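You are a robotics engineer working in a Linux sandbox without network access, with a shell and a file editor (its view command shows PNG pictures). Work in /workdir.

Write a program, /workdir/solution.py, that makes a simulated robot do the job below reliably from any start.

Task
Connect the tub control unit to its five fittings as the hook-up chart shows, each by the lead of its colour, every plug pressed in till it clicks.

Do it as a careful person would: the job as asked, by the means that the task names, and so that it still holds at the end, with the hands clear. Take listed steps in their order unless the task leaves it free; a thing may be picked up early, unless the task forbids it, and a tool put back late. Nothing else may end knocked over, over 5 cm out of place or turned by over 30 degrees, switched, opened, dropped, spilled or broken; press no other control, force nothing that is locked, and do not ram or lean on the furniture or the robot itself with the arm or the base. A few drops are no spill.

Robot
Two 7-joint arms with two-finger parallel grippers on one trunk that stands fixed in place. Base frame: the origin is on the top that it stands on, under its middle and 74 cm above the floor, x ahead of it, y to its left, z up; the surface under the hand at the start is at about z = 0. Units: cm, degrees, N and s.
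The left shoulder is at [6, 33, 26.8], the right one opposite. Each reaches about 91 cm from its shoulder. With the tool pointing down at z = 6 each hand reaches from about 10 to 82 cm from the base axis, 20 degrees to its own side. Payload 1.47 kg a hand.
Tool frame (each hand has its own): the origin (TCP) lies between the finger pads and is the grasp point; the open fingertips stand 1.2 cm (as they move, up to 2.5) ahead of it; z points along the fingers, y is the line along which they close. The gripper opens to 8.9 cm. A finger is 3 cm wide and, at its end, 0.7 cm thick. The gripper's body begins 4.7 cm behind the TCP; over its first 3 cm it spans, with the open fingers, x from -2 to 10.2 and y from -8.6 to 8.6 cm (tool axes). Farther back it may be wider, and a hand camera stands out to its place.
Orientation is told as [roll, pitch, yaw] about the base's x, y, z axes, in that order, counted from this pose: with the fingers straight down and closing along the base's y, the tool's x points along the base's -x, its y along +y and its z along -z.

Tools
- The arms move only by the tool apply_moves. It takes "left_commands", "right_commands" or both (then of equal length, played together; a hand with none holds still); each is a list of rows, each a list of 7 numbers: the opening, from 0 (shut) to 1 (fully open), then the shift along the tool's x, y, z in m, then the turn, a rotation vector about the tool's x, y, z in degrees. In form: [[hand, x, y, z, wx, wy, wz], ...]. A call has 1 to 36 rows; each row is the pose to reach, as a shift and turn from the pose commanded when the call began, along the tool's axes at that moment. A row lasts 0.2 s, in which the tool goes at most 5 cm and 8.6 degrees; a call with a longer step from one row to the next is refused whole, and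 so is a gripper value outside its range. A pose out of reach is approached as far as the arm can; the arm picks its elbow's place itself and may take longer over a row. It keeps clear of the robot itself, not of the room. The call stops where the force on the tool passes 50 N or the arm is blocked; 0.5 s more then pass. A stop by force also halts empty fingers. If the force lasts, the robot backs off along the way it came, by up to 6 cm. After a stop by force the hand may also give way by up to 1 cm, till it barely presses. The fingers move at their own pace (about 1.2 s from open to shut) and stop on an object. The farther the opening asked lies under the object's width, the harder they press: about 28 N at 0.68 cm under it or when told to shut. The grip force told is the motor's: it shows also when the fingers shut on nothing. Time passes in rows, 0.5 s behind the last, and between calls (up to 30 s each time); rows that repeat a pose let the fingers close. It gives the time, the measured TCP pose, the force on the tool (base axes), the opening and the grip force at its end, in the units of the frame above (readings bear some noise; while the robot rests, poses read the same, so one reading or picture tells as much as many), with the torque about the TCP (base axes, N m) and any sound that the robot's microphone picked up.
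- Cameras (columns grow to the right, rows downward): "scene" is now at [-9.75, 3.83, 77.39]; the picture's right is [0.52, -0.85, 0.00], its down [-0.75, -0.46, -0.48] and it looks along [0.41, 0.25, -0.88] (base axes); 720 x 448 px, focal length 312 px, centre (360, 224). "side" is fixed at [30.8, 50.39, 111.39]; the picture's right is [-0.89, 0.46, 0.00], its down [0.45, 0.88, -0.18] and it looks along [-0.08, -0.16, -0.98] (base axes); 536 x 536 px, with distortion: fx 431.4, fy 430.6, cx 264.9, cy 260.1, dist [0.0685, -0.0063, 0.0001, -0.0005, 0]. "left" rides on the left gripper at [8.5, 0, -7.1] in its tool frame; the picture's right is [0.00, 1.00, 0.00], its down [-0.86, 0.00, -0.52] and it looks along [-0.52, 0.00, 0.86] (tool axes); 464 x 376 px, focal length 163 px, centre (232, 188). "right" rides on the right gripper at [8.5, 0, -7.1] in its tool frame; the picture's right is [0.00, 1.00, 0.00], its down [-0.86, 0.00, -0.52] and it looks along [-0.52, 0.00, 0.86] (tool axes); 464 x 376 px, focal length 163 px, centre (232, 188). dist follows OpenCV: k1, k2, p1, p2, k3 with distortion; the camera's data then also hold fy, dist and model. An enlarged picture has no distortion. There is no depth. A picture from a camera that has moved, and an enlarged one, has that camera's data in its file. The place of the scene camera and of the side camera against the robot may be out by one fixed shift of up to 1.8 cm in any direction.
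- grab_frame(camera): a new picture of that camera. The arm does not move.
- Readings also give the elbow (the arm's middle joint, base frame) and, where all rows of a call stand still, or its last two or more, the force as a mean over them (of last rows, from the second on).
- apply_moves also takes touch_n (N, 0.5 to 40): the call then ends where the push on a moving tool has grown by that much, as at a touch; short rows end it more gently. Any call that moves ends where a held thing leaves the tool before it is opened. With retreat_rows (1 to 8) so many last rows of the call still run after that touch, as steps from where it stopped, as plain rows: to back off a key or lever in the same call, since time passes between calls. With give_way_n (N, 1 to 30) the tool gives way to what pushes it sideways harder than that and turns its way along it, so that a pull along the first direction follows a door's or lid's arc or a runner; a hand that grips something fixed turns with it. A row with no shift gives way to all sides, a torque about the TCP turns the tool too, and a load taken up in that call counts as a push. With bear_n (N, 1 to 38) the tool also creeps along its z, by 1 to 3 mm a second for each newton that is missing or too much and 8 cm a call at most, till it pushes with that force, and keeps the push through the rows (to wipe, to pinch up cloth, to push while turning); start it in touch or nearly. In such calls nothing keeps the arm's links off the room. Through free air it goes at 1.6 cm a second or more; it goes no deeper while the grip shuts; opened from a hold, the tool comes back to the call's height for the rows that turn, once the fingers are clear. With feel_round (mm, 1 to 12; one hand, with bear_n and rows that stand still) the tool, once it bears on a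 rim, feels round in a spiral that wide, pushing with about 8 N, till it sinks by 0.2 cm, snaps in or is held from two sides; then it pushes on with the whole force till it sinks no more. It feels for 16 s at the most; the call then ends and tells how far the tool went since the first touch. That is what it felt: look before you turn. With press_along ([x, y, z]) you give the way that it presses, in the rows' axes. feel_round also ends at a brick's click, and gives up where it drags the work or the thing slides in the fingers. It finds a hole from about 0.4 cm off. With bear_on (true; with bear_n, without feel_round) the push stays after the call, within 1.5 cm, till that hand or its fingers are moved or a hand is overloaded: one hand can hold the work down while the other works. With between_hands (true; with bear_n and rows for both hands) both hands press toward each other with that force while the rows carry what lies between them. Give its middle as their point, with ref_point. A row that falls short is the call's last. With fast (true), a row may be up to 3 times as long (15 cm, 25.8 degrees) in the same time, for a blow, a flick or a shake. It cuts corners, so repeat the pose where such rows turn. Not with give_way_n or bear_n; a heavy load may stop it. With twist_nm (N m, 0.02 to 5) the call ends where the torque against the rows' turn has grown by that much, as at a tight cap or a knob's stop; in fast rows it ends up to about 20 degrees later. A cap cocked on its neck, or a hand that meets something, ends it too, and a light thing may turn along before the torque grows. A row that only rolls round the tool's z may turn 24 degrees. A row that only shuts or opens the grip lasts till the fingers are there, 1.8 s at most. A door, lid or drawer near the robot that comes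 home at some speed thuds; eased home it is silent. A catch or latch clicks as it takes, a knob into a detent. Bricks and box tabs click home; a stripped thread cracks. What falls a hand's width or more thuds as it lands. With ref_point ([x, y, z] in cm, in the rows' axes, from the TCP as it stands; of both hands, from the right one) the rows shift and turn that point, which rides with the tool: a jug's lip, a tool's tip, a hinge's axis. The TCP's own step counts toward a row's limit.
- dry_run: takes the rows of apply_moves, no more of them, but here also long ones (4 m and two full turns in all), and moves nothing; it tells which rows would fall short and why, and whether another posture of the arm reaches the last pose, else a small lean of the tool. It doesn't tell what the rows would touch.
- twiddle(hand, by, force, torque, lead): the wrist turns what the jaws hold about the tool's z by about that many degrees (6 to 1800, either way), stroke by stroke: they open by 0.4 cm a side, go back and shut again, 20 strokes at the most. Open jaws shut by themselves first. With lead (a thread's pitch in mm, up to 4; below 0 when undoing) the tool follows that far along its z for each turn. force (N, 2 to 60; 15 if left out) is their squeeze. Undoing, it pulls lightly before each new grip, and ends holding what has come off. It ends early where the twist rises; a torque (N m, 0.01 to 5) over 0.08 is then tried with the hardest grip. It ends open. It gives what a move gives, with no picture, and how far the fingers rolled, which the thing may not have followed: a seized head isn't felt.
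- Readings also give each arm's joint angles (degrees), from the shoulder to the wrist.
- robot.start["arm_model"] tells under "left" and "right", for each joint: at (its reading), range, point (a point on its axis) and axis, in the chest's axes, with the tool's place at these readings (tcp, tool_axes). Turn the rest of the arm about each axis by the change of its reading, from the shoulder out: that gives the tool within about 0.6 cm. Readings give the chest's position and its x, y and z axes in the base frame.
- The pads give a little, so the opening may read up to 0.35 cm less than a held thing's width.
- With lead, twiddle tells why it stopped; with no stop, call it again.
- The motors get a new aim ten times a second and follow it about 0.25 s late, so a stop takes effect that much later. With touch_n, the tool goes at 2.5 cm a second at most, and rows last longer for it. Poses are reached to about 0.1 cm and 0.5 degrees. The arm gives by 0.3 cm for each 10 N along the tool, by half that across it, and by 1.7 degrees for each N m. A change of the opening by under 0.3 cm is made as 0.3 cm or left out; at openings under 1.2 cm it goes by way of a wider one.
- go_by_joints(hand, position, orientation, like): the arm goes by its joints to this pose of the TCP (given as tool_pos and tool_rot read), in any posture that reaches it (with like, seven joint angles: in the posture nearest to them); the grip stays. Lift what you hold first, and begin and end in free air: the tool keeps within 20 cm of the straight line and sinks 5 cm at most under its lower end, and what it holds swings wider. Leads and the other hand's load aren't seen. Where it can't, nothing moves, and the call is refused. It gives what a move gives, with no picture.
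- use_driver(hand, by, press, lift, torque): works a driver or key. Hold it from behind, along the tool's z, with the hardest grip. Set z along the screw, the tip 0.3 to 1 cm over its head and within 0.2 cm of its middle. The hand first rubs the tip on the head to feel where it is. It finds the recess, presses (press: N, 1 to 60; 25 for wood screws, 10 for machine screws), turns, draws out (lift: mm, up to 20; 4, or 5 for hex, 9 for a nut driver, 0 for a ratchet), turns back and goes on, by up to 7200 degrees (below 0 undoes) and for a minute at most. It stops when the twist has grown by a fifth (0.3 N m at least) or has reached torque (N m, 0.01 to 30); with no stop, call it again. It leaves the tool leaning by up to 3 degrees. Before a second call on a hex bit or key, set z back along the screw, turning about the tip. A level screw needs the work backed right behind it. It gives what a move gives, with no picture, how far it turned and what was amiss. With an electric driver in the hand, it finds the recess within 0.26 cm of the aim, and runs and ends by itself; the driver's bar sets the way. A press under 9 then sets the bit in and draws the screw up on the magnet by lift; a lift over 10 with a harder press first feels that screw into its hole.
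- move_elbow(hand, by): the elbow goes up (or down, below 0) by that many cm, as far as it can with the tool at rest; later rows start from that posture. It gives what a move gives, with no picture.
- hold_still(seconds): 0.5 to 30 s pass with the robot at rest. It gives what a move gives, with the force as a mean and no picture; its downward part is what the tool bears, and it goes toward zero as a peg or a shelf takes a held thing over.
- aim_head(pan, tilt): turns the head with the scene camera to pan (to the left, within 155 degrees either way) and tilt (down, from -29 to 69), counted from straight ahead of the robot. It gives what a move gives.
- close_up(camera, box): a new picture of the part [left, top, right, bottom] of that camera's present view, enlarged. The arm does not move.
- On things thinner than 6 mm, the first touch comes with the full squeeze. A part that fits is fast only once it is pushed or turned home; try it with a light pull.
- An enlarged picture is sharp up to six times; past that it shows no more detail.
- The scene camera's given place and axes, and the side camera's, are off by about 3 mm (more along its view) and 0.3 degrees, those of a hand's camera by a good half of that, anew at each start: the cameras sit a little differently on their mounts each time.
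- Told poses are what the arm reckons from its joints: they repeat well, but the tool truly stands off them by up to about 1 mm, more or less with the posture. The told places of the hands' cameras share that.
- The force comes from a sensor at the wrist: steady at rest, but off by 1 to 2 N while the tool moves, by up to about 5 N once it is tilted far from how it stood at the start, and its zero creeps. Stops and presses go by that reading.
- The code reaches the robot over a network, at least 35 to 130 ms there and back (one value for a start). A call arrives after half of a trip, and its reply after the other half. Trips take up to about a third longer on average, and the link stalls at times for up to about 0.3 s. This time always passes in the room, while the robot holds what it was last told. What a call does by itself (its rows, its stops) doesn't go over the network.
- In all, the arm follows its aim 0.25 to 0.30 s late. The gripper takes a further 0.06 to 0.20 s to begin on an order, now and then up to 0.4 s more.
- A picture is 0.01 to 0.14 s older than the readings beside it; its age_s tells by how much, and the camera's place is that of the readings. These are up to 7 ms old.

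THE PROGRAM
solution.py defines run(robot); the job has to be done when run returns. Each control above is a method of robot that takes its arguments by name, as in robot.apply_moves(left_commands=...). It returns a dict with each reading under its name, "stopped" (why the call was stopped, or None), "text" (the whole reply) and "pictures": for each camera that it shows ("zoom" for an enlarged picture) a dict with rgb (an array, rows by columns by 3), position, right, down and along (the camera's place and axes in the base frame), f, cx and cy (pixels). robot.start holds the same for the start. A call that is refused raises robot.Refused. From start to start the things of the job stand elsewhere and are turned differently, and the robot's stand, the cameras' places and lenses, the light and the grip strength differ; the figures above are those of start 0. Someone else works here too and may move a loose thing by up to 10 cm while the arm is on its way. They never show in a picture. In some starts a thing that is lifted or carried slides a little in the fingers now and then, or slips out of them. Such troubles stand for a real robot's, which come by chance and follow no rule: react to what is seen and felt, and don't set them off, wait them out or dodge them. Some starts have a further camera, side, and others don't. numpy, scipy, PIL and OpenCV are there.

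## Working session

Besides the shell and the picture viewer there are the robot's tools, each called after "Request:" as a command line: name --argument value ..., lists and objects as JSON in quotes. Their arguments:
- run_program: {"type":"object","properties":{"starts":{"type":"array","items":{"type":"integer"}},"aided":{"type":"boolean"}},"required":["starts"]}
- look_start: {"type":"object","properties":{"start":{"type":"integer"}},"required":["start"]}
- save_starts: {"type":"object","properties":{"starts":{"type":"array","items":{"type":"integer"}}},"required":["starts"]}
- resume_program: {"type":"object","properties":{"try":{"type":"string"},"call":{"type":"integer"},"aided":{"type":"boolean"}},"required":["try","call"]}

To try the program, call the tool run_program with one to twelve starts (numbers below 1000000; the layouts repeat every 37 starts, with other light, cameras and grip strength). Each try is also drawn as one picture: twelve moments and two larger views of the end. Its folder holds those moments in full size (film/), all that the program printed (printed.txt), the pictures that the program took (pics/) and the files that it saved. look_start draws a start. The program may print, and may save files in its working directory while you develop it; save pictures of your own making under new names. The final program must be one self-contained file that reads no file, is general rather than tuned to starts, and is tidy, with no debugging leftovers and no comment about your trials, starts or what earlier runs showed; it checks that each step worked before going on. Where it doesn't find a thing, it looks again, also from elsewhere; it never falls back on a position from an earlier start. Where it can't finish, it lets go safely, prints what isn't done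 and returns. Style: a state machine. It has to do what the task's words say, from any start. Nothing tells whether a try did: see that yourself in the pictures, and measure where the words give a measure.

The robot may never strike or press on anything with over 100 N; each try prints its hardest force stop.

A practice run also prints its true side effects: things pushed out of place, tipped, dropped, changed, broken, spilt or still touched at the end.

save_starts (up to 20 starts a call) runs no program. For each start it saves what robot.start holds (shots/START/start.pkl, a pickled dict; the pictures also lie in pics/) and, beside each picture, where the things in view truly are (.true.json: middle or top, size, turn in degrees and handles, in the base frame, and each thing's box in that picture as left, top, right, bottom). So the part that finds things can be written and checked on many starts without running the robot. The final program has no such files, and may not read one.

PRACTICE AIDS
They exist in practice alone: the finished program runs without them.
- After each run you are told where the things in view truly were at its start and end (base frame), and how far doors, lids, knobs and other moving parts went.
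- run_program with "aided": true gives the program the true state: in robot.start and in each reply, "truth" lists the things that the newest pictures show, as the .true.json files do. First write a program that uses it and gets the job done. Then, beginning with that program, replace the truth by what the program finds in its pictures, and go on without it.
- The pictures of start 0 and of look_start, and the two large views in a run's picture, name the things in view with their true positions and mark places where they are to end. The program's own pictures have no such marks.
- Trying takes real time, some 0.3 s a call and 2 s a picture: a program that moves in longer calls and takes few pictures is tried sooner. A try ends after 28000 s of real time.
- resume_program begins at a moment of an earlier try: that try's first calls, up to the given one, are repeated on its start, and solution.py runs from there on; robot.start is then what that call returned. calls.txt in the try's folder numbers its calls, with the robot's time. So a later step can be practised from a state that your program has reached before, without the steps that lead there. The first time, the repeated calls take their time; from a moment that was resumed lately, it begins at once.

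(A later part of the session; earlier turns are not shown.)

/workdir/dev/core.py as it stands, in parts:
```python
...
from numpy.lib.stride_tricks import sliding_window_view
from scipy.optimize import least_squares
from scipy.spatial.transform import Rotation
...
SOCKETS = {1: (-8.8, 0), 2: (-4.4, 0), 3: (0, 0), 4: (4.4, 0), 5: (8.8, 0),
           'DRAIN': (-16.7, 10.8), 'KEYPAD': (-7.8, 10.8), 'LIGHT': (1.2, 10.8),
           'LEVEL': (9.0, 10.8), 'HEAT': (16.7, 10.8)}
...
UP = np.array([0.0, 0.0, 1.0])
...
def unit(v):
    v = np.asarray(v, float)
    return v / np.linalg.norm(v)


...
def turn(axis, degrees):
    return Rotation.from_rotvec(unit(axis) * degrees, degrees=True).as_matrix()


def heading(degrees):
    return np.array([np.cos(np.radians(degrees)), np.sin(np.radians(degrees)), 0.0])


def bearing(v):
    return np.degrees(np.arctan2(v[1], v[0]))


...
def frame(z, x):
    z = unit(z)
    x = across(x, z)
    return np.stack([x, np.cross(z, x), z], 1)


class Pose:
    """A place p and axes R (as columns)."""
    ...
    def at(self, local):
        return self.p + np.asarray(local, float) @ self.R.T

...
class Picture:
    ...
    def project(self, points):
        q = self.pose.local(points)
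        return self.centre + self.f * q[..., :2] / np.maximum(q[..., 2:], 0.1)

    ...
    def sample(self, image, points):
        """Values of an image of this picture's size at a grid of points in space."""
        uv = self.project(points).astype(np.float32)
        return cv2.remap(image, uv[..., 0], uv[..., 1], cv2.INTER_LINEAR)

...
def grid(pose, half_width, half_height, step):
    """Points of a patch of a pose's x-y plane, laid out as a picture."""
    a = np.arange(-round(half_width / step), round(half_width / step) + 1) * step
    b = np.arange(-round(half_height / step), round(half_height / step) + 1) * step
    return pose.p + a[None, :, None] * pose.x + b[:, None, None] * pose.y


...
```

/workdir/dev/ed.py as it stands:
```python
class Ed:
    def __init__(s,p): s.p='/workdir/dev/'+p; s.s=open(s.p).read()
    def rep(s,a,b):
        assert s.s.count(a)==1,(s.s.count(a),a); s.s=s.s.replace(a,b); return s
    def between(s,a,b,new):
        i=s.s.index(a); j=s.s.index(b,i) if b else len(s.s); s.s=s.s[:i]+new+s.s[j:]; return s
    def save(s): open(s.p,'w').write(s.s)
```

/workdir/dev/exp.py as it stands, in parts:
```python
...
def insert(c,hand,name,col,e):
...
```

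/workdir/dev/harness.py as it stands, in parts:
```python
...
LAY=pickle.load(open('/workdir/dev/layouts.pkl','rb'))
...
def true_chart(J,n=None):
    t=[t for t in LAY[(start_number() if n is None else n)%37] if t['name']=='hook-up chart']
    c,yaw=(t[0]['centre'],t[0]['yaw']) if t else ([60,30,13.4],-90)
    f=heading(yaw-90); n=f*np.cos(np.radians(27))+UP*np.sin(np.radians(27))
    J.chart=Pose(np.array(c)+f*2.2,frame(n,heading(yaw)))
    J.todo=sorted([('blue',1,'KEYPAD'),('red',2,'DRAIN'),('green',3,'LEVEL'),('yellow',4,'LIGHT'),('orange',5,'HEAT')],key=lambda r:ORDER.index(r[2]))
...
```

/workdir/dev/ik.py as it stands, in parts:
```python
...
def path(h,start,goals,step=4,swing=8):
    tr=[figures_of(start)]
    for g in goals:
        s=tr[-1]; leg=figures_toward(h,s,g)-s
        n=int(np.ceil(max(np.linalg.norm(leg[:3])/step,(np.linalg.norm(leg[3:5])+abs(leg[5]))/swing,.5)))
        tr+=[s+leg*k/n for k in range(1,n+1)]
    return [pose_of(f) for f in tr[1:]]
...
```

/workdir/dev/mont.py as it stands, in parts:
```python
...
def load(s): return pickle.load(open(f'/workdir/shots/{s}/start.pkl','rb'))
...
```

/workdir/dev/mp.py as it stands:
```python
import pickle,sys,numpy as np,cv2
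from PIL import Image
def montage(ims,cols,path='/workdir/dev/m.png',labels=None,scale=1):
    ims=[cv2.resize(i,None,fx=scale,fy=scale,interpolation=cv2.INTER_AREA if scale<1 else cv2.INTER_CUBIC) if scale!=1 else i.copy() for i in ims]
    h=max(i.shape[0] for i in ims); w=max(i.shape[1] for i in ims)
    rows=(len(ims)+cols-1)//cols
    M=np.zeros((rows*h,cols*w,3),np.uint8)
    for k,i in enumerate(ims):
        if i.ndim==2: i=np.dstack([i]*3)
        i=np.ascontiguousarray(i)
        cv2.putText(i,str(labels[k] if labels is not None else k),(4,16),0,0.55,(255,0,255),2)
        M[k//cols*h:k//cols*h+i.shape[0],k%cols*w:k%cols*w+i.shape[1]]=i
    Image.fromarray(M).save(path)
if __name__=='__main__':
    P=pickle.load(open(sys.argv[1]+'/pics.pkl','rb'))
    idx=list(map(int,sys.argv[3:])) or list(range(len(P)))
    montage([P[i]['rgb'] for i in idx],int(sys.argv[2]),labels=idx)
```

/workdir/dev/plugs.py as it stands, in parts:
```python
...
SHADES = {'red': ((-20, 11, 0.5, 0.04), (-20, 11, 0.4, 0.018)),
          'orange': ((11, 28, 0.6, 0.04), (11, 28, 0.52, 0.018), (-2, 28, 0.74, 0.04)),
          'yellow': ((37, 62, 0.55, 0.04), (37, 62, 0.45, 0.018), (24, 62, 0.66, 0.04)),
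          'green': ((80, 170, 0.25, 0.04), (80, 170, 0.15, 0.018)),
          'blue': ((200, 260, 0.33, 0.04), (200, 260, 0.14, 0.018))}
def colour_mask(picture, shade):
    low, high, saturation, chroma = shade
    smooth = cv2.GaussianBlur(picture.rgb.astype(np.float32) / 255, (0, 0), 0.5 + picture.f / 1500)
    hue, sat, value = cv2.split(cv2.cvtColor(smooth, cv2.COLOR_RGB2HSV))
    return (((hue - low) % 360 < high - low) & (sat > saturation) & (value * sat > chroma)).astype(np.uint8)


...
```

View /workdir/dev/m.png

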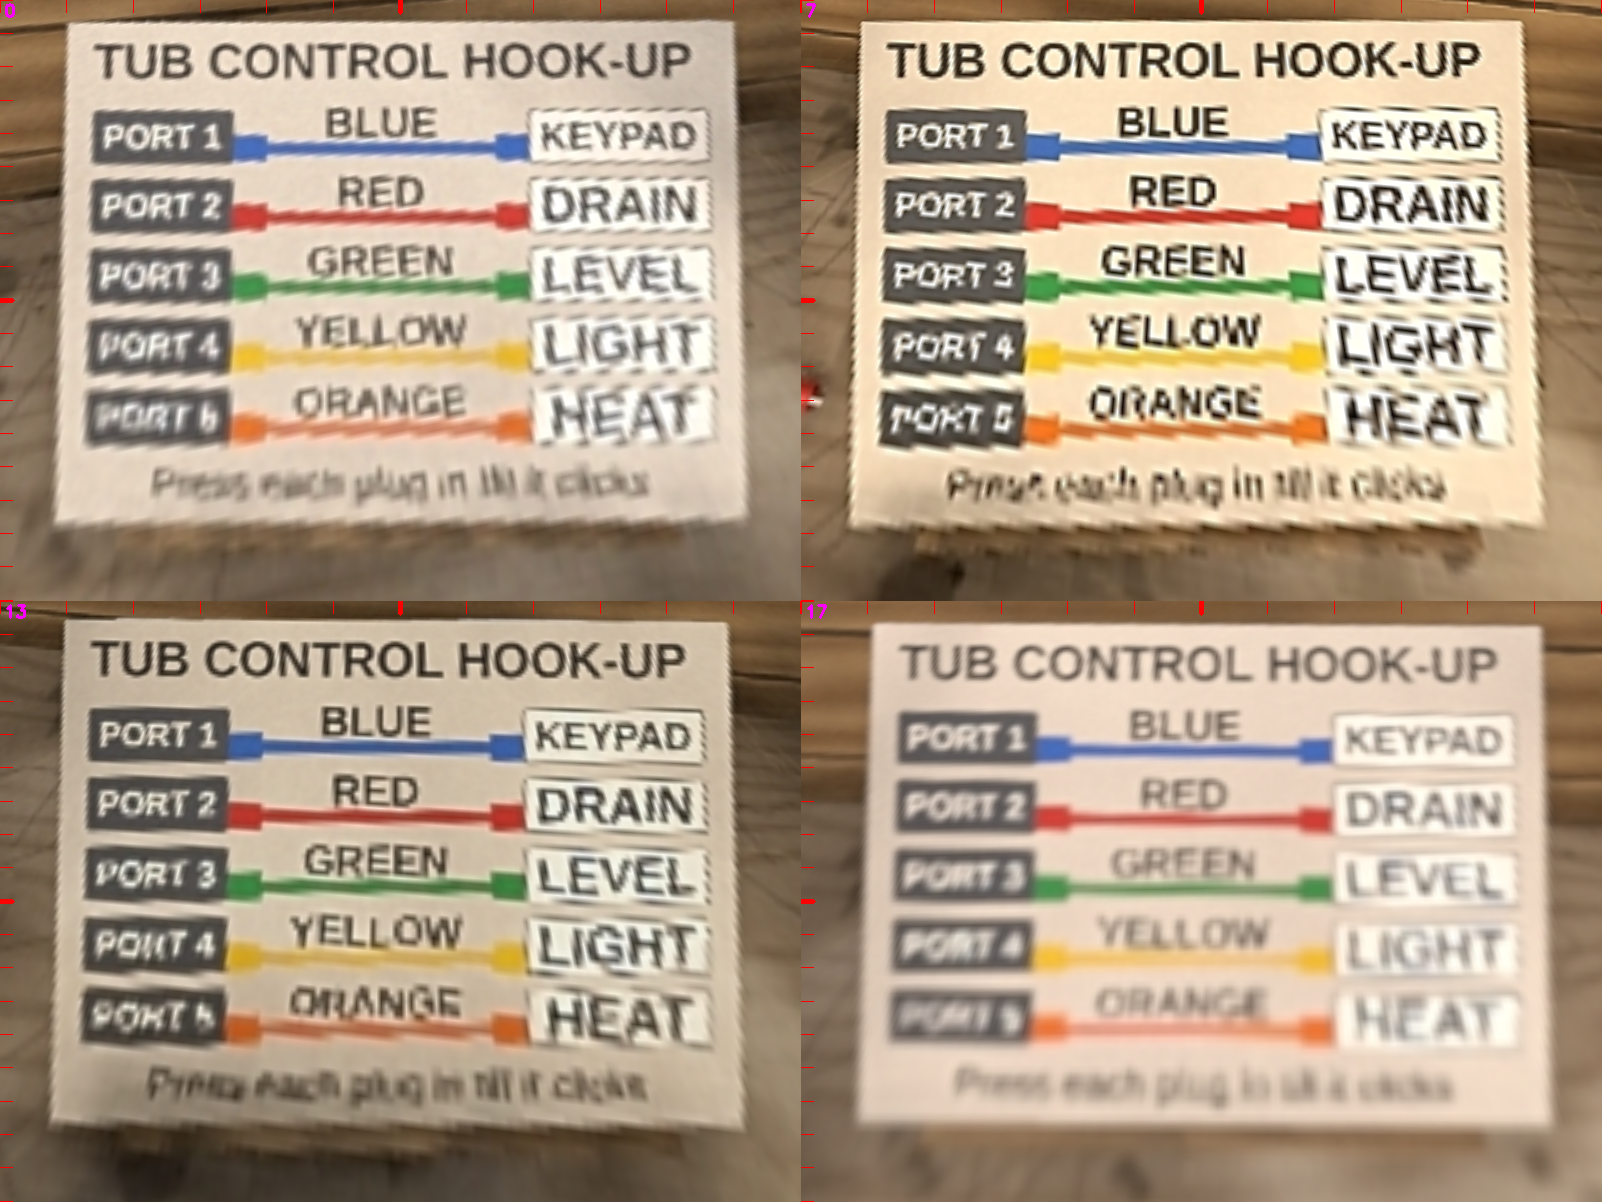

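```bash
cd /workdir; python3 - <<'E'
import sys,pickle,types
sys.path.insert(0,'dev')
from harness import *
from mp import montage
C={0:[(68,22),(733,22),(749,522),(55,522)],7:[(862-801,22),(1524-801,22),(1547-801,525),(851-801,525)],13:[(65,620-601),(727,622-601),(746,1132-601),(50,1126-601)],17:[(873-801,624-601),(1542-801,626-601),(1553-801,1126-601),(858-801,1124-601)]}
ims=[]
for s in C:
    D=pickle.load(open('runs/028_start%d/D.pkl'%s,'rb'))
    J=types.SimpleNamespace(); true_chart(J,s); p=D['chart']
    uv=p.project(J.chart.at([[u*.06-24,18-v*.06,0] for u,v in C[s]]))
    def pose(x): 
        f=heading(x[3]-90); return Pose(x[:3],frame(f*np.cos(np.radians(x[4]))+UP*np.sin(np.radians(x[4])),heading(x[3])))
    r=least_squares(lambda x:(p.project(pose(x).at([[-21,x[5],0],[21,x[5],0],[21,-x[5],0],[-21,-x[5],0]]))-uv).ravel(),[*J.chart.p,bearing(J.chart.x),27,15])
    t=[t for t in LAY[s] if t['name']=='hook-up chart'][0]
    print(s,r.x,r.cost,t['centre'],t['yaw'])
    im=p.sample(p.rgb,grid(pose(r.x),24,18,0.05))[::-1].copy()
    for x in range(-24,25,2): cv2.line(im,(int((x+24)/.05),0),(int((x+24)/.05),12+12*(x%10==0)),(255,0,0),1+2*(x==0))
    for y in range(-18,19,1): cv2.line(im,(0,int((y+18)/.05)),(12+12*(y%5==0),int((y+18)/.05)),(255,0,0),1+2*(y==0))
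    ims.append(im)
montage([np.mean(ims,0).astype(np.uint8)],1)
E
```

```text
0 [ 59.45  30.85  13.94 -96.94  30.27  14.95] 0.09614333132774341 [60.0, 30.8, 13.4] -97.0
7 [ 56.52  29.81  13.9  -80.98  30.58  14.9 ] 0.010159666353630133 [57.2, 29.8, 13.4] -81.0
13 [ 53.85  30.82  13.84 -84.26  30.35  15.03] 0.015233106601550717 [54.6, 30.8, 13.4] -84.0
17 [ 63.07  35.52  13.98 -88.22  30.16  14.97] 0.016772145197923166 [63.7, 35.8, 13.4] -88.0
```

View /workdir/dev/m.png

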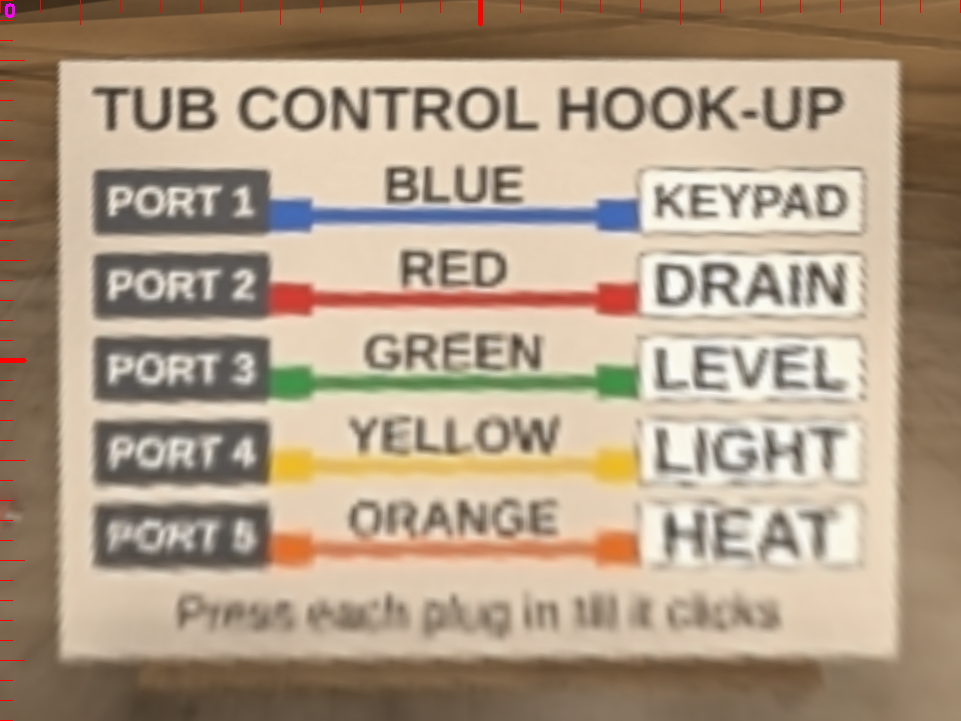

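```bash
cd /workdir; cat > dev/chart.py <<'E'
from plugs import *

# ---------------------------------------------------------------- reading the chart

CHART_LEAN, CHART_HEIGHT = 30.0, 13.9       # of the sheet, and of its middle
CHART_ROWS = 7.9 - 4.17 * np.arange(5)      # above its middle, for ports 1 to 5


def chart_pose(x, y, yaw):
    """Origin in the sheet's middle; x to the right, y up the sheet, z out of its face."""
    return Pose([x, y, CHART_HEIGHT], turn(UP, yaw) @ turn([1, 0, 0], 90 - CHART_LEAN))


def chart_form(step):
    """The brightness of the chart's printed form, without its words."""
    x, y, _ = grid(Pose([0, 0, 0], np.eye(3)), 22.5, 16.5, 0.1).transpose(2, 0, 1)
    form = np.where((np.abs(x) < 21) & (np.abs(y) < 15), 0.8, 0.45)
    form[(np.abs(x + 0.5) < 18.8) & (np.abs(y - 12.6) < 1.1)] = 0.55
    for row in CHART_ROWS:
        form[(np.abs(x + 14.9) < 4.4) & (np.abs(y - row) < 1.6)] = 0.3
        form[(np.abs(x + 1.3) < 9.2) & (np.abs(y - row + 0.65) < 0.4)] = 0.4
    skip = round(step / 0.1)
    return cv2.GaussianBlur(form.astype(np.float32), (0, 0), skip / 2)[::skip, ::skip]


def locate_chart(picture):
    """The chart's pose, or None."""
    step, gray = 0.5, picture.gray()
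    form, best = chart_form(step), (0.0, None)
    gray = cv2.GaussianBlur(gray, (0, 0), picture.f / 300)
    for yaw in range(-140, -39, 4):
        for x in np.arange(40, 80, 1.0):
            plane = chart_pose(x, 28, yaw)
            scores = cv2.matchTemplate(picture.sample(gray, grid(plane, 57.5, 16.5, step)), form, cv2.TM_CCOEFF_NORMED)[0]
            if scores.max() > best[0]:
                best = (scores.max(), (*plane.at([scores.argmax() * step - 35, 0, 0])[:2], yaw))
    if best[0] < 0.55:
        return None

    def mismatch(figures):
        seen = picture.sample(gray, grid(chart_pose(*figures), 22.5, 16.5, step))
        return -np.corrcoef(seen.ravel(), form.ravel())[0, 1]

    return chart_pose(*minimize(mismatch, best[1], method='Nelder-Mead', options={
        'initial_simplex': best[1] + np.vstack([np.zeros(3), np.diag([0.5, 0.5, 2])])}).x)


def ink_of(darkness):
    """A word cut to the extent of its ink, at a set size."""
    inked = darkness > 0.45 * np.percentile(darkness, 97)
    rows, columns = np.flatnonzero(inked.mean(1) > 0.15), np.flatnonzero(inked.mean(0) > 0.08)
    if not len(rows) or not len(columns):
        return np.zeros(20 * 96)
    word = cv2.resize(darkness[rows[0]:rows[-1] + 1, columns[0]:columns[-1] + 1], (96, 20), interpolation=cv2.INTER_AREA)
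    word = cv2.GaussianBlur(word, (0, 0), 2.0)
    return unit((word - word.mean(1, keepdims=True)).ravel())


def lettering(word):
    sheet = np.zeros((80, 400), np.uint8)
    cv2.putText(sheet, word, (8, 64), cv2.FONT_HERSHEY_SIMPLEX, 2.0, 255, 7)
    return sheet[:, :np.flatnonzero(sheet.any(0))[-1] + 8].astype(np.float32)


def read_rows(picture, chart):
    """The chart's rows as (colour, port, fitting), or None if they can't be told for sure."""
    names, colours = [name for name in SOCKETS if isinstance(name, str)], list(SHADES)
    masks = [colour_mask(picture, SHADES[colour][1]).astype(np.float32) for colour in colours]
    word_scores, colour_scores = [], []
    for row in CHART_ROWS:
        box = picture.sample(picture.gray(), grid(Pose(chart.at([13.6, row, 0]), chart.R), 5.1, 1.25, 0.05))[::-1]
        word_scores.append([ink_of(np.percentile(box, 90) - box) @ ink_of(lettering(name)) for name in names])
        line = grid(Pose(chart.at([-1.3, row - 0.65, 0]), chart.R), 9.0, 0.2, 0.1)
        colour_scores.append([picture.sample(mask, line).mean() for mask in masks])
    picks = [linear_sum_assignment(scores, maximize=True) for scores in (word_scores, colour_scores)]
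    if min(np.array(scores)[pick].min() for scores, pick in zip((word_scores, colour_scores), picks)) < 0.2:
        return None
    return [(colours[colour], port, names[word]) for port, word, colour in zip(range(1, 6), picks[0][1], picks[1][1])]
E
sed -i 's/from scipy.optimize import least_squares/from scipy.optimize import least_squares, linear_sum_assignment, minimize/' dev/core.py
cat > dev/t4.py <<'E'
import sys,pickle,glob,time,re
sys.path.insert(0,'dev')
import chart
from chart import *
from dbg import *
LAY=pickle.load(open('dev/layouts.pkl','rb'))
ls0=chart.linear_sum_assignment
def ls(s,maximize):
    s=np.array(s); r=ls0(s,maximize=True); d=s[r]; o=s.copy(); o[r]=-1
    print('   own',d,'other',o.max(1),end=''); return r
chart.linear_sum_assignment=ls
for f in sorted(glob.glob('runs/02[4-8]*/D.pkl')):
    D=pickle.load(open(f,'rb'))
    if 'chart' not in D: continue
    n=int(re.search(r'start(\d+)',f)[1]); t=[t for t in LAY[n] if t['name']=='hook-up chart']
    for k in ('chart','scene'):
        if k not in D: continue
        p=D[k] if k=='chart' else Picture(D[k])
        t0=time.time(); c=locate_chart(p)
        if c is None: print(f[5:-6],k,None); continue
        print(f[5:-6],k,c.p[:2]-(t[0]['centre'][:2] if t else 0),'%.1f'%(bearing(c.x)-(t[0]['yaw'] if t else 0)),'%.1fs'%(time.time()-t0),end='')
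        r=read_rows(p,c) if k=='chart' else None; print(' ',r and ''.join(a[0][0]+a[2][:2] for a in r))
E
python3 dev/t4.py
```

```text
024_start0 chart [-0.56 -0.23] 0.2 1.5s   own [0.87 0.88 0.86 0.92 0.87] other [0.22 0.18 0.3  0.48 0.5 ]   own [0.99 0.97 0.98 0.94 0.55] other [0. 0. 0. 0. 0.]  bKErDRgLEyLIoHE
024_start1 chart [-0.63  0.18] -0.2 1.5s   own [0.87 0.85 0.87 0.61 0.83] other [0.26 0.17 0.32 0.29 0.4 ]   own [0.99 0.96 0.97 0.47 0.23] other [0. 0. 0. 0. 0.]  bKErDRgLEyLIoHE
024_start2 chart [-0.52 -0.12] 0.7 1.6s   own [0.87 0.86 0.77 0.86 0.77] other [0.23 0.19 0.34 0.51 0.34]   own [0.99 0.95 0.91 0.43 0.23] other [0. 0. 0. 0. 0.]  bKErDRgLEyLIoHE
024_start3 chart [64.27 21.57] -92.9 1.7s   own [0.88 0.88 0.9  0.89 0.83] other [0.24 0.21 0.29 0.57 0.43]   own [1.   1.   0.99 0.69 0.56] other [0. 0. 0. 0. 0.]  bKErDRgLEyLIoHE
026_start0 chart [-0.55 -0.07] 0.3 1.6s   own [0.86 0.86 0.84 0.89 0.85] other [0.2  0.16 0.33 0.49 0.42]   own [1.   0.97 0.99 0.58 0.24] other [0. 0. 0. 0. 0.]  bKErDRgLEyLIoHE
026_start1 chart [-0.57  0.34] -0.4 1.5s   own [0.87 0.86 0.86 0.91 0.9 ] other [0.24 0.19 0.29 0.48 0.43]   own [0.99 0.97 0.98 0.81 0.28] other [0. 0. 0. 0. 0.]  bKErDRgLEyLIoHE
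026_start2 chart [-0.56 -0.04] 0.6 1.5s   own [0.9  0.89 0.89 0.93 0.89] other [0.23 0.23 0.28 0.55 0.44]   own [0.99 0.95 0.98 0.83 0.26] other [0. 0. 0. 0. 0.]  bKErDRgLEyLIoHE
026_start4 chart None
026_start5 chart [-0.46  0.3 ] -0.4 1.4s   own [0.89 0.87 0.86 0.91 0.89] other [0.24 0.19 0.25 0.54 0.43]   own [0.96 0.92 0.54 0.3  0.87] other [0.   0.03 0.   0.   0.  ]  bKErDRgLEyLIoHE
026_start6 chart [-0.47  0.23] 0.4 1.4s   own [0.88 0.87 0.84 0.92 0.89] other [0.24 0.17 0.33 0.56 0.46]   own [0.97 0.85 0.86 0.86 0.59] other [0.   0.05 0.   0.   0.  ]  bKErDRgLEyLIoHE
027_start0 chart [-0.53  0.11] 0.4 1.5s   own [0.86 0.88 0.81 0.92 0.88] other [0.21 0.19 0.33 0.54 0.39]   own [0.99 0.97 0.98 0.6  0.24] other [0. 0. 0. 0. 0.]  bKErDRgLEyLIoHE
027_start1 chart [-0.64  0.26] -0.4 1.5s   own [0.87 0.84 0.82 0.9  0.88] other [0.23 0.18 0.26 0.51 0.46]   own [0.99 0.97 0.98 0.81 0.3 ] other [0. 0. 0. 0. 0.]  bKErDRgLEyLIoHE
027_start4 chart None
027_start6 chart [-0.49  0.24] 0.2 1.5s   own [0.88 0.88 0.88 0.92 0.89] other [0.25 0.18 0.31 0.54 0.44]   own [0.98 0.88 0.89 0.91 0.59] other [0.   0.03 0.   0.   0.  ]  bKErDRgLEyLIoHE
028_start0 chart [-0.55 -0.09] 0.3 1.5s   own [0.86 0.89 0.83 0.86 0.84] other [0.21 0.21 0.34 0.47 0.44]   own [0.99 0.96 0.98 0.6  0.24] other [0. 0. 0. 0. 0.]  bKErDRgLEyLIoHE
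028_start0 scene [ 1.37 -0.08] 1.5 1.5s  None
028_start1 chart [-0.62  0.33] -0.4 1.5s   own [0.88 0.85 0.83 0.91 0.9 ] other [0.23 0.23 0.29 0.54 0.47]   own [0.99 0.96 0.97 0.78 0.3 ] other [0. 0. 0. 0. 0.]  bKErDRgLEyLIoHE
028_start1 scene [ 0.29 -0.21] 1.0 1.5s  None
028_start10 chart [55.74 30.38] -106.7 1.5s   own [0.79 0.79 0.44 0.7  0.53] other [0.23 0.15 0.39 0.43 0.2 ]   own [0.89 0.79 0.22 0.16 0.19] other [0. 0. 0. 0. 0.]  None
028_start10 scene [56.78 29.99] -106.0 1.5s  None
028_start12 chart None
028_start12 scene [0.34 1.33] -0.4 1.5s  None
028_start13 chart [-0.71  0.18] -0.4 1.5s   own [0.88 0.87 0.88 0.91 0.93] other [0.26 0.19 0.24 0.52 0.48]   own [0.99 0.96 0.97 0.93 0.53] other [0.   0.01 0.   0.   0.  ]  bKErDRgLEyLIoHE
028_start13 scene [-0.53  0.71] 1.1 1.5s  None
028_start17 chart [-0.54 -0.23] -0.4 1.5s   own [0.85 0.83 0.79 0.87 0.52] other [0.25 0.17 0.29 0.46 0.22]   own [0.99 0.98 0.88 0.49 0.23] other [0. 0. 0. 0. 0.]  bKErDRgLEyLIoHE
028_start17 scene [ 1.08 -0.13] 0.8 1.5s  None
028_start4 chart None
028_start4 scene [-0.36  0.38] 0.8 1.5s  None
028_start7 chart [-0.74  0.28] -0.0 1.4s   own [0.89 0.9  0.85 0.91 0.52] other [0.27 0.21 0.3  0.49 0.26]   own [1.   0.95 0.99 0.95 0.88] other [0.   0.02 0.   0.   0.  ]  bKErDRgLEyLIoHE
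028_start7 scene [ 0.26 -1.01] 0.2 1.5s  None
```

```bash
cd /workdir; python3 - <<'E'
import sys
sys.path.insert(0,'dev')
from ed import Ed
e=Ed('chart.py')
e.between("def chart_form","def ink_of",'''def detail(image):
    """What is left of a picture of the chart without the light's slow changes."""
    return image - cv2.GaussianBlur(image, (0, 0), 5.0)


def chart_form():
    """The brightness of the chart's printed form without its words, at two pixels to the centimetre."""
    x, y, _ = grid(Pose([0, 0, 0], np.eye(3)), 22.5, 16.5, 0.1).transpose(2, 0, 1)
    form = np.where((np.abs(x) < 21) & (np.abs(y) < 15), 0.8, 0.45)
    form[(np.abs(x + 0.5) < 18.8) & (np.abs(y - 12.6) < 1.1)] = 0.55
    form[(np.abs(x) < 15) & (np.abs(y + 12.6) < 0.6)] = 0.65
    for row in CHART_ROWS:
        form[(np.abs(x + 14.9) < 4.4) & (np.abs(y - row) < 1.6)] = 0.3
        form[(np.abs(x + 1.3) < 9.2) & (np.abs(y - row + 0.65) < 0.4)] = 0.4
        form[(np.abs(x + 1.3) < 4.0) & (np.abs(y - row - 0.9) < 0.8)] = 0.6
        form[(np.abs(x - 13.6) < 4.7) & (np.abs(y - row) < 0.9)] = 0.6
    return detail(cv2.GaussianBlur(form.astype(np.float32), (0, 0), 4.0)[::5, ::5])


def locate_chart(picture):
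    """The chart's pose, or None."""
    form, best = chart_form(), (0.0, None)
    gray = cv2.GaussianBlur(picture.gray(), (0, 0), picture.f / 300)

    def likeness(figures, leeway=0):
        seen = detail(picture.sample(gray, grid(chart_pose(*figures), 22.5 + leeway, 16.5, 0.5)))
        return cv2.matchTemplate(seen, form, cv2.TM_CCOEFF_NORMED)[0]

    for yaw in range(-140, -39, 4):
        for x in range(40, 80):
            scores = likeness((x, 28, yaw), 35)
            if scores.max() > best[0]:
                best = (scores.max(), (*chart_pose(x, 28, yaw).at([scores.argmax() / 2 - 35, 0, 0])[:2], yaw))
    if best[1] is None:
        return None
    steps = np.vstack([np.zeros(3), np.diag([0.5, 0.5, 2])])
    fit = minimize(lambda figures: -likeness(figures)[0], best[1], method='Nelder-Mead',
                   options={'initial_simplex': best[1] + steps, 'xatol': 0.02})
    print('%.2f %.2f'%(best[0],-fit.fun),end=' ')
    return chart_pose(*fit.x) if -fit.fun > 0.55 else None


''')
e.rep('''        line = grid(Pose(chart.at([-1.3, row - 0.65, 0]), chart.R), 9.0, 0.2, 0.1)
        colour_scores.append([picture.sample(mask, line).mean() for mask in masks])''','''        icons = np.concatenate([grid(Pose(chart.at([x, row - 0.65, 0]), chart.R), 0.6, 0.4, 0.1) for x in (-9.4, 6.8)])
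        colour_scores.append([picture.sample(mask, icons).mean() for mask in masks])''')
e.save()
E
python3 dev/t4.py | sed 's/   own/ /g; s/other//g' | cut -c1-200
```

```text
0.62 0.67 024_start0 chart [-0.57  0.12] -0.0 2.0s  [0.86 0.88 0.85 0.94 0.89]  [0.22 0.19 0.31 0.52 0.51]  [1. 1. 1. 1. 1.]  [0. 0. 0. 0. 0.]  bKErDRgLEyLIoHE
0.64 0.74 024_start1 chart [-0.69  0.1 ] -0.2 1.7s  [0.87 0.86 0.87 0.57 0.84]  [0.26 0.17 0.31 0.27 0.41]  [1.   1.   1.   1.   0.97]  [0. 0. 0. 0. 0.]  bKErDRgLEyLIoHE
0.56 0.73 024_start2 chart [-0.57  0.06] 0.2 1.8s  [0.87 0.87 0.8  0.87 0.9 ]  [0.23 0.18 0.35 0.5  0.41]  [1.   1.   1.   1.   0.98]  [0. 0. 0. 0. 0.]  bKErDRgLEyLIoHE
0.56 0.69 024_start3 chart [64.29 21.55] -92.9 1.9s  [0.86 0.88 0.88 0.88 0.83]  [0.24 0.2  0.3  0.56 0.42]  [1.   1.   1.   1.   0.99]  [0. 0. 0. 0. 0.]  bKErDRgLEyLIoHE
0.67 0.73 026_start0 chart [-0.57 -0.09] 0.3 1.8s  [0.86 0.87 0.81 0.88 0.86]  [0.2  0.16 0.34 0.5  0.41]  [1.   1.   1.   1.   0.99]  [0. 0. 0. 0. 0.]  bKErDRgLEyLIoHE
0.63 0.74 026_start1 chart [-0.58  0.31] -0.4 1.7s  [0.86 0.87 0.84 0.89 0.9 ]  [0.24 0.19 0.3  0.45 0.44]  [1.   1.   1.   1.   0.99]  [0. 0. 0. 0. 0.]  bKErDRgLEyLIoHE
0.55 0.70 026_start2 chart [-0.57  0.34] 0.1 1.9s  [0.9  0.89 0.89 0.94 0.89]  [0.23 0.22 0.29 0.56 0.48]  [1.   1.   1.   1.   0.99]  [0. 0. 0. 0. 0.]  bKErDRgLEyLIoHE
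0.49 0.68 026_start4 chart [-0.73  0.28] -0.7 1.9s  [0.91 0.88 0.91 0.94 0.89]  [0.26 0.2  0.25 0.53 0.51]  [1. 1. 1. 1. 1.]  [0. 0. 0. 0. 0.]  bKErDRgLEyLIoHE
0.62 0.67 026_start5 chart [-0.49 -0.04] -0.2 2.1s  [0.88 0.87 0.88 0.91 0.87]  [0.23 0.2  0.26 0.53 0.42]  [1. 1. 1. 1. 1.]  [0. 0. 0. 0. 0.]  bKErDRgLEyLIoHE
0.64 0.71 026_start6 chart [-0.52  0.25] 0.2 2.0s  [0.88 0.88 0.87 0.91 0.89]  [0.24 0.16 0.32 0.55 0.48]  [1. 1. 1. 1. 1.]  [0. 0. 0. 0. 0.]  bKErDRgLEyLIoHE
0.67 0.74 027_start0 chart [-0.56  0.14] 0.1 1.9s  [0.86 0.88 0.82 0.93 0.89]  [0.21 0.19 0.32 0.55 0.4 ]  [1.   1.   1.   1.   0.98]  [0. 0. 0. 0. 0.]  bKErDRgLEyLIoHE
0.65 0.74 027_start1 chart [-0.65  0.28] -0.4 1.9s  [0.87 0.85 0.84 0.89 0.87]  [0.24 0.17 0.27 0.5  0.46]  [1.   1.   1.   1.   0.99]  [0. 0. 0. 0. 0.]  bKErDRgLEyLIoHE
0.50 0.68 027_start4 chart [-0.85 -0.1 ] -0.6 2.0s  [0.89 0.89 0.89 0.94 0.93]  [0.26 0.2  0.29 0.56 0.46]  [1. 1. 1. 1. 1.]  [0. 0. 0. 0. 0.]  bKErDRgLEyLIoHE
0.63 0.71 027_start6 chart [-0.53  0.24] 0.2 1.9s  [0.88 0.88 0.88 0.93 0.88]  [0.25 0.18 0.32 0.55 0.45]  [1. 1. 1. 1. 1.]  [0. 0. 0. 0. 0.]  bKErDRgLEyLIoHE
0.67 0.73 028_start0 chart [-0.57 -0.03] 0.3 1.9s  [0.86 0.89 0.83 0.87 0.84]  [0.22 0.2  0.34 0.46 0.44]  [1.   1.   1.   1.   0.99]  [0. 0. 0. 0. 0.]  bKErDRgLEyLIoHE
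0.63 0.65 028_start0 scene [ 1.22 -0.14] 1.3 2.0s  None
0.65 0.74 028_start1 chart [-0.64  0.32] -0.4 1.9s  [0.87 0.84 0.85 0.89 0.91]  [0.23 0.22 0.29 0.51 0.48]  [1.   1.   1.   1.   0.99]  [0. 0. 0. 0. 0.]  bKErDRgLEyLIoHE
0.74 0.75 028_start1 scene [ 0.21 -0.21] 0.9 2.1s  None
0.68 0.76 028_start10 chart [55.65 30.51] -107.2 1.9s  [0.8  0.78 0.36 0.77 0.56]  [0.23 0.13 0.38 0.41 0.24]  [1.   1.   1.   0.9  0.96]  [0. 0. 0. 0. 0.]  bKErDRgLEyLIoHE
0.58 0.65 028_start10 scene [56.62 30.08] -106.6 1.7s  None
0.50 0.69 028_start12 chart [-0.63 -0.17] 0.2 1.9s  [0.89 0.9  0.9  0.92 0.91]  [0.2  0.18 0.28 0.51 0.47]  [1. 1. 1. 1. 1.]  [0. 0. 0. 0. 0.]  bKErDRgLEyLIoHE
0.64 0.70 028_start12 scene [0.29 1.3 ] -0.4 1.9s  None
0.64 0.69 028_start13 chart [-0.73  0.17] -0.4 1.8s  [0.87 0.86 0.89 0.89 0.92]  [0.26 0.19 0.23 0.51 0.47]  [1. 1. 1. 1. 1.]  [0. 0. 0. 0. 0.]  bKErDRgLEyLIoHE
0.55 0.59 028_start13 scene [-0.67  0.76] 0.6 1.8s  None
0.64 0.77 028_start17 chart [-0.56 -0.23] -0.3 2.2s  [0.85 0.83 0.8  0.85 0.52]  [0.25 0.17 0.29 0.45 0.22]  [1.   1.   1.   1.   0.96]  [0. 0. 0. 0. 0.]  bKErDRgLEyLIoHE
0.54 0.58 028_start17 scene [0.97 0.18] 0.8 1.7s  None
0.50 0.68 028_start4 chart [-0.85 -0.11] -0.5 1.8s  [0.89 0.88 0.93 0.94 0.91]  [0.26 0.2  0.25 0.53 0.5 ]  [1. 1. 1. 1. 1.]  [0. 0. 0. 0. 0.]  bKErDRgLEyLIoHE
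0.60 0.69 028_start4 scene [-0.51  0.42] 0.4 1.9s  None
0.65 0.71 028_start7 chart [-0.74  0.27] 0.0 1.9s  [0.89 0.88 0.83 0.92 0.49]  [0.27 0.22 0.32 0.49 0.23]  [1.   1.   1.   1.   0.99]  [0. 0. 0. 0. 0.]  bKErDRgLEyLIoHE
0.61 0.68 028_start7 scene [ 0.22 -0.98] 0.1 1.8s  None
```

```bash
cd /workdir; cp dev/job.py old/job_028.py; cat dev/lay.py; python3 - <<'E'
import pickle,numpy as np
np.set_printoptions(suppress=True,precision=1,linewidth=170)
A=np.array([[*s['left_tool_pos'],*s['left_tool_rot'],*s['right_tool_pos'],*s['right_tool_rot'],*s['chest position'],s['left_joint angles'][6],s['right_joint angles'][6]] for s in (pickle.load(open('shots/%d/start.pkl'%n,'rb')) for n in range(37))])
print(A.min(0)); print(A.max(0))
E
grep -n "colour_mask" dev/*.py | grep -v "^dev/t\|^dev/exp\|^dev/col"
```

```text
import sys,pickle
sys.path.insert(0,'/workdir/dev')
from plugs import *
from lib import truth_plugs
from mp import montage
L=pickle.load(open('/workdir/dev/layouts.pkl','rb'))
C={'red':(255,0,0),'blue':(0,0,255),'yellow':(200,180,0),'green':(0,160,0),'orange':(255,120,0)}
def draw(s,k=3.0):
    im=np.full((int(85*k),int(110*k),3),255,np.uint8)
    P=lambda p:(int((85-p[1])*k),int((78-p[0])*k))
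    cv2.rectangle(im,P((19.5,9.5)),P((39.5,50.5)),(120,120,120),-1)
    for h in ((6,33),(6,-33),(0,0)): cv2.circle(im,P(h),int(5*k),(0,0,0),1)
    for t in L[s]:
        if t['name']=='hook-up chart':
            c=np.array(t['centre']); a=heading(t['yaw']); b=heading(t['yaw']+90)
            cv2.polylines(im,[np.array([P(c+a*i*21+b*j*9) for i,j in((1,1),(1,-1),(-1,-1),(-1,1))])],True,(0,0,0),1)
        if t['name'].endswith('lead'):
            cv2.polylines(im,[np.array([P(c) for c in t['corners']])],True,C[t['name'].split()[0]],1)
    for col in C:
        for F,p in truth_plugs({'truth':L[s]},col):
            cv2.line(im,P(F),P(F-p*3.5),C[col],4); cv2.line(im,P(F),P(F+p*PIN[col]),(0,0,0),1)
    return im
if __name__=='__main__':
    S=list(map(int,sys.argv[2:]))
    montage([draw(s) for s in S],int(sys.argv[1]),labels=S)
[   6.7   40.    28.6   -0.1   -0.1   -0.1   31.6    0.5   28.1   -0.1   -0.1   -0.1   -0.    -0.    26.8   91.3 -139. ]
[  40.7   73.1   38.9    0.1    0.1    0.2   46.3    7.9   38.7    0.1    0.     0.2    0.     0.    26.8  155.6 -123.6]
dev/chart.py:76:    masks = [colour_mask(picture, SHADES[colour][1]).astype(np.float32) for colour in colours]
dev/job.py:320:        mask, found = colour_mask(picture, self.colour), []
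dev/job.py:360:        others = sum(colour_mask(picture, colour) for colour in SHADES if colour != self.colour)
dev/job.py:401:        mask, out = colour_mask(picture, self.colour), unit((picture.pose.p - middle) * [1, 1, 0])
dev/job.py:416:                weights = picture.sample(colour_mask(picture, self.colour).astype(np.float32), points)
dev/plugs.py:14:def colour_mask(picture, shade):
dev/plugs.py:109:    return max((fit_outline(plug_shape(colour), [(picture, colour_mask(picture, shade)) for picture in pictures],
dev/vd.py:12:    else: ims.append(overlay(d[1],max((colour_mask(d[1],d[4],k) for k in (0,1)),key=lambda m:overlap(d[1],m,d[3],plug_shape(d[4]))),d[3],plug_shape(d[4])))
```

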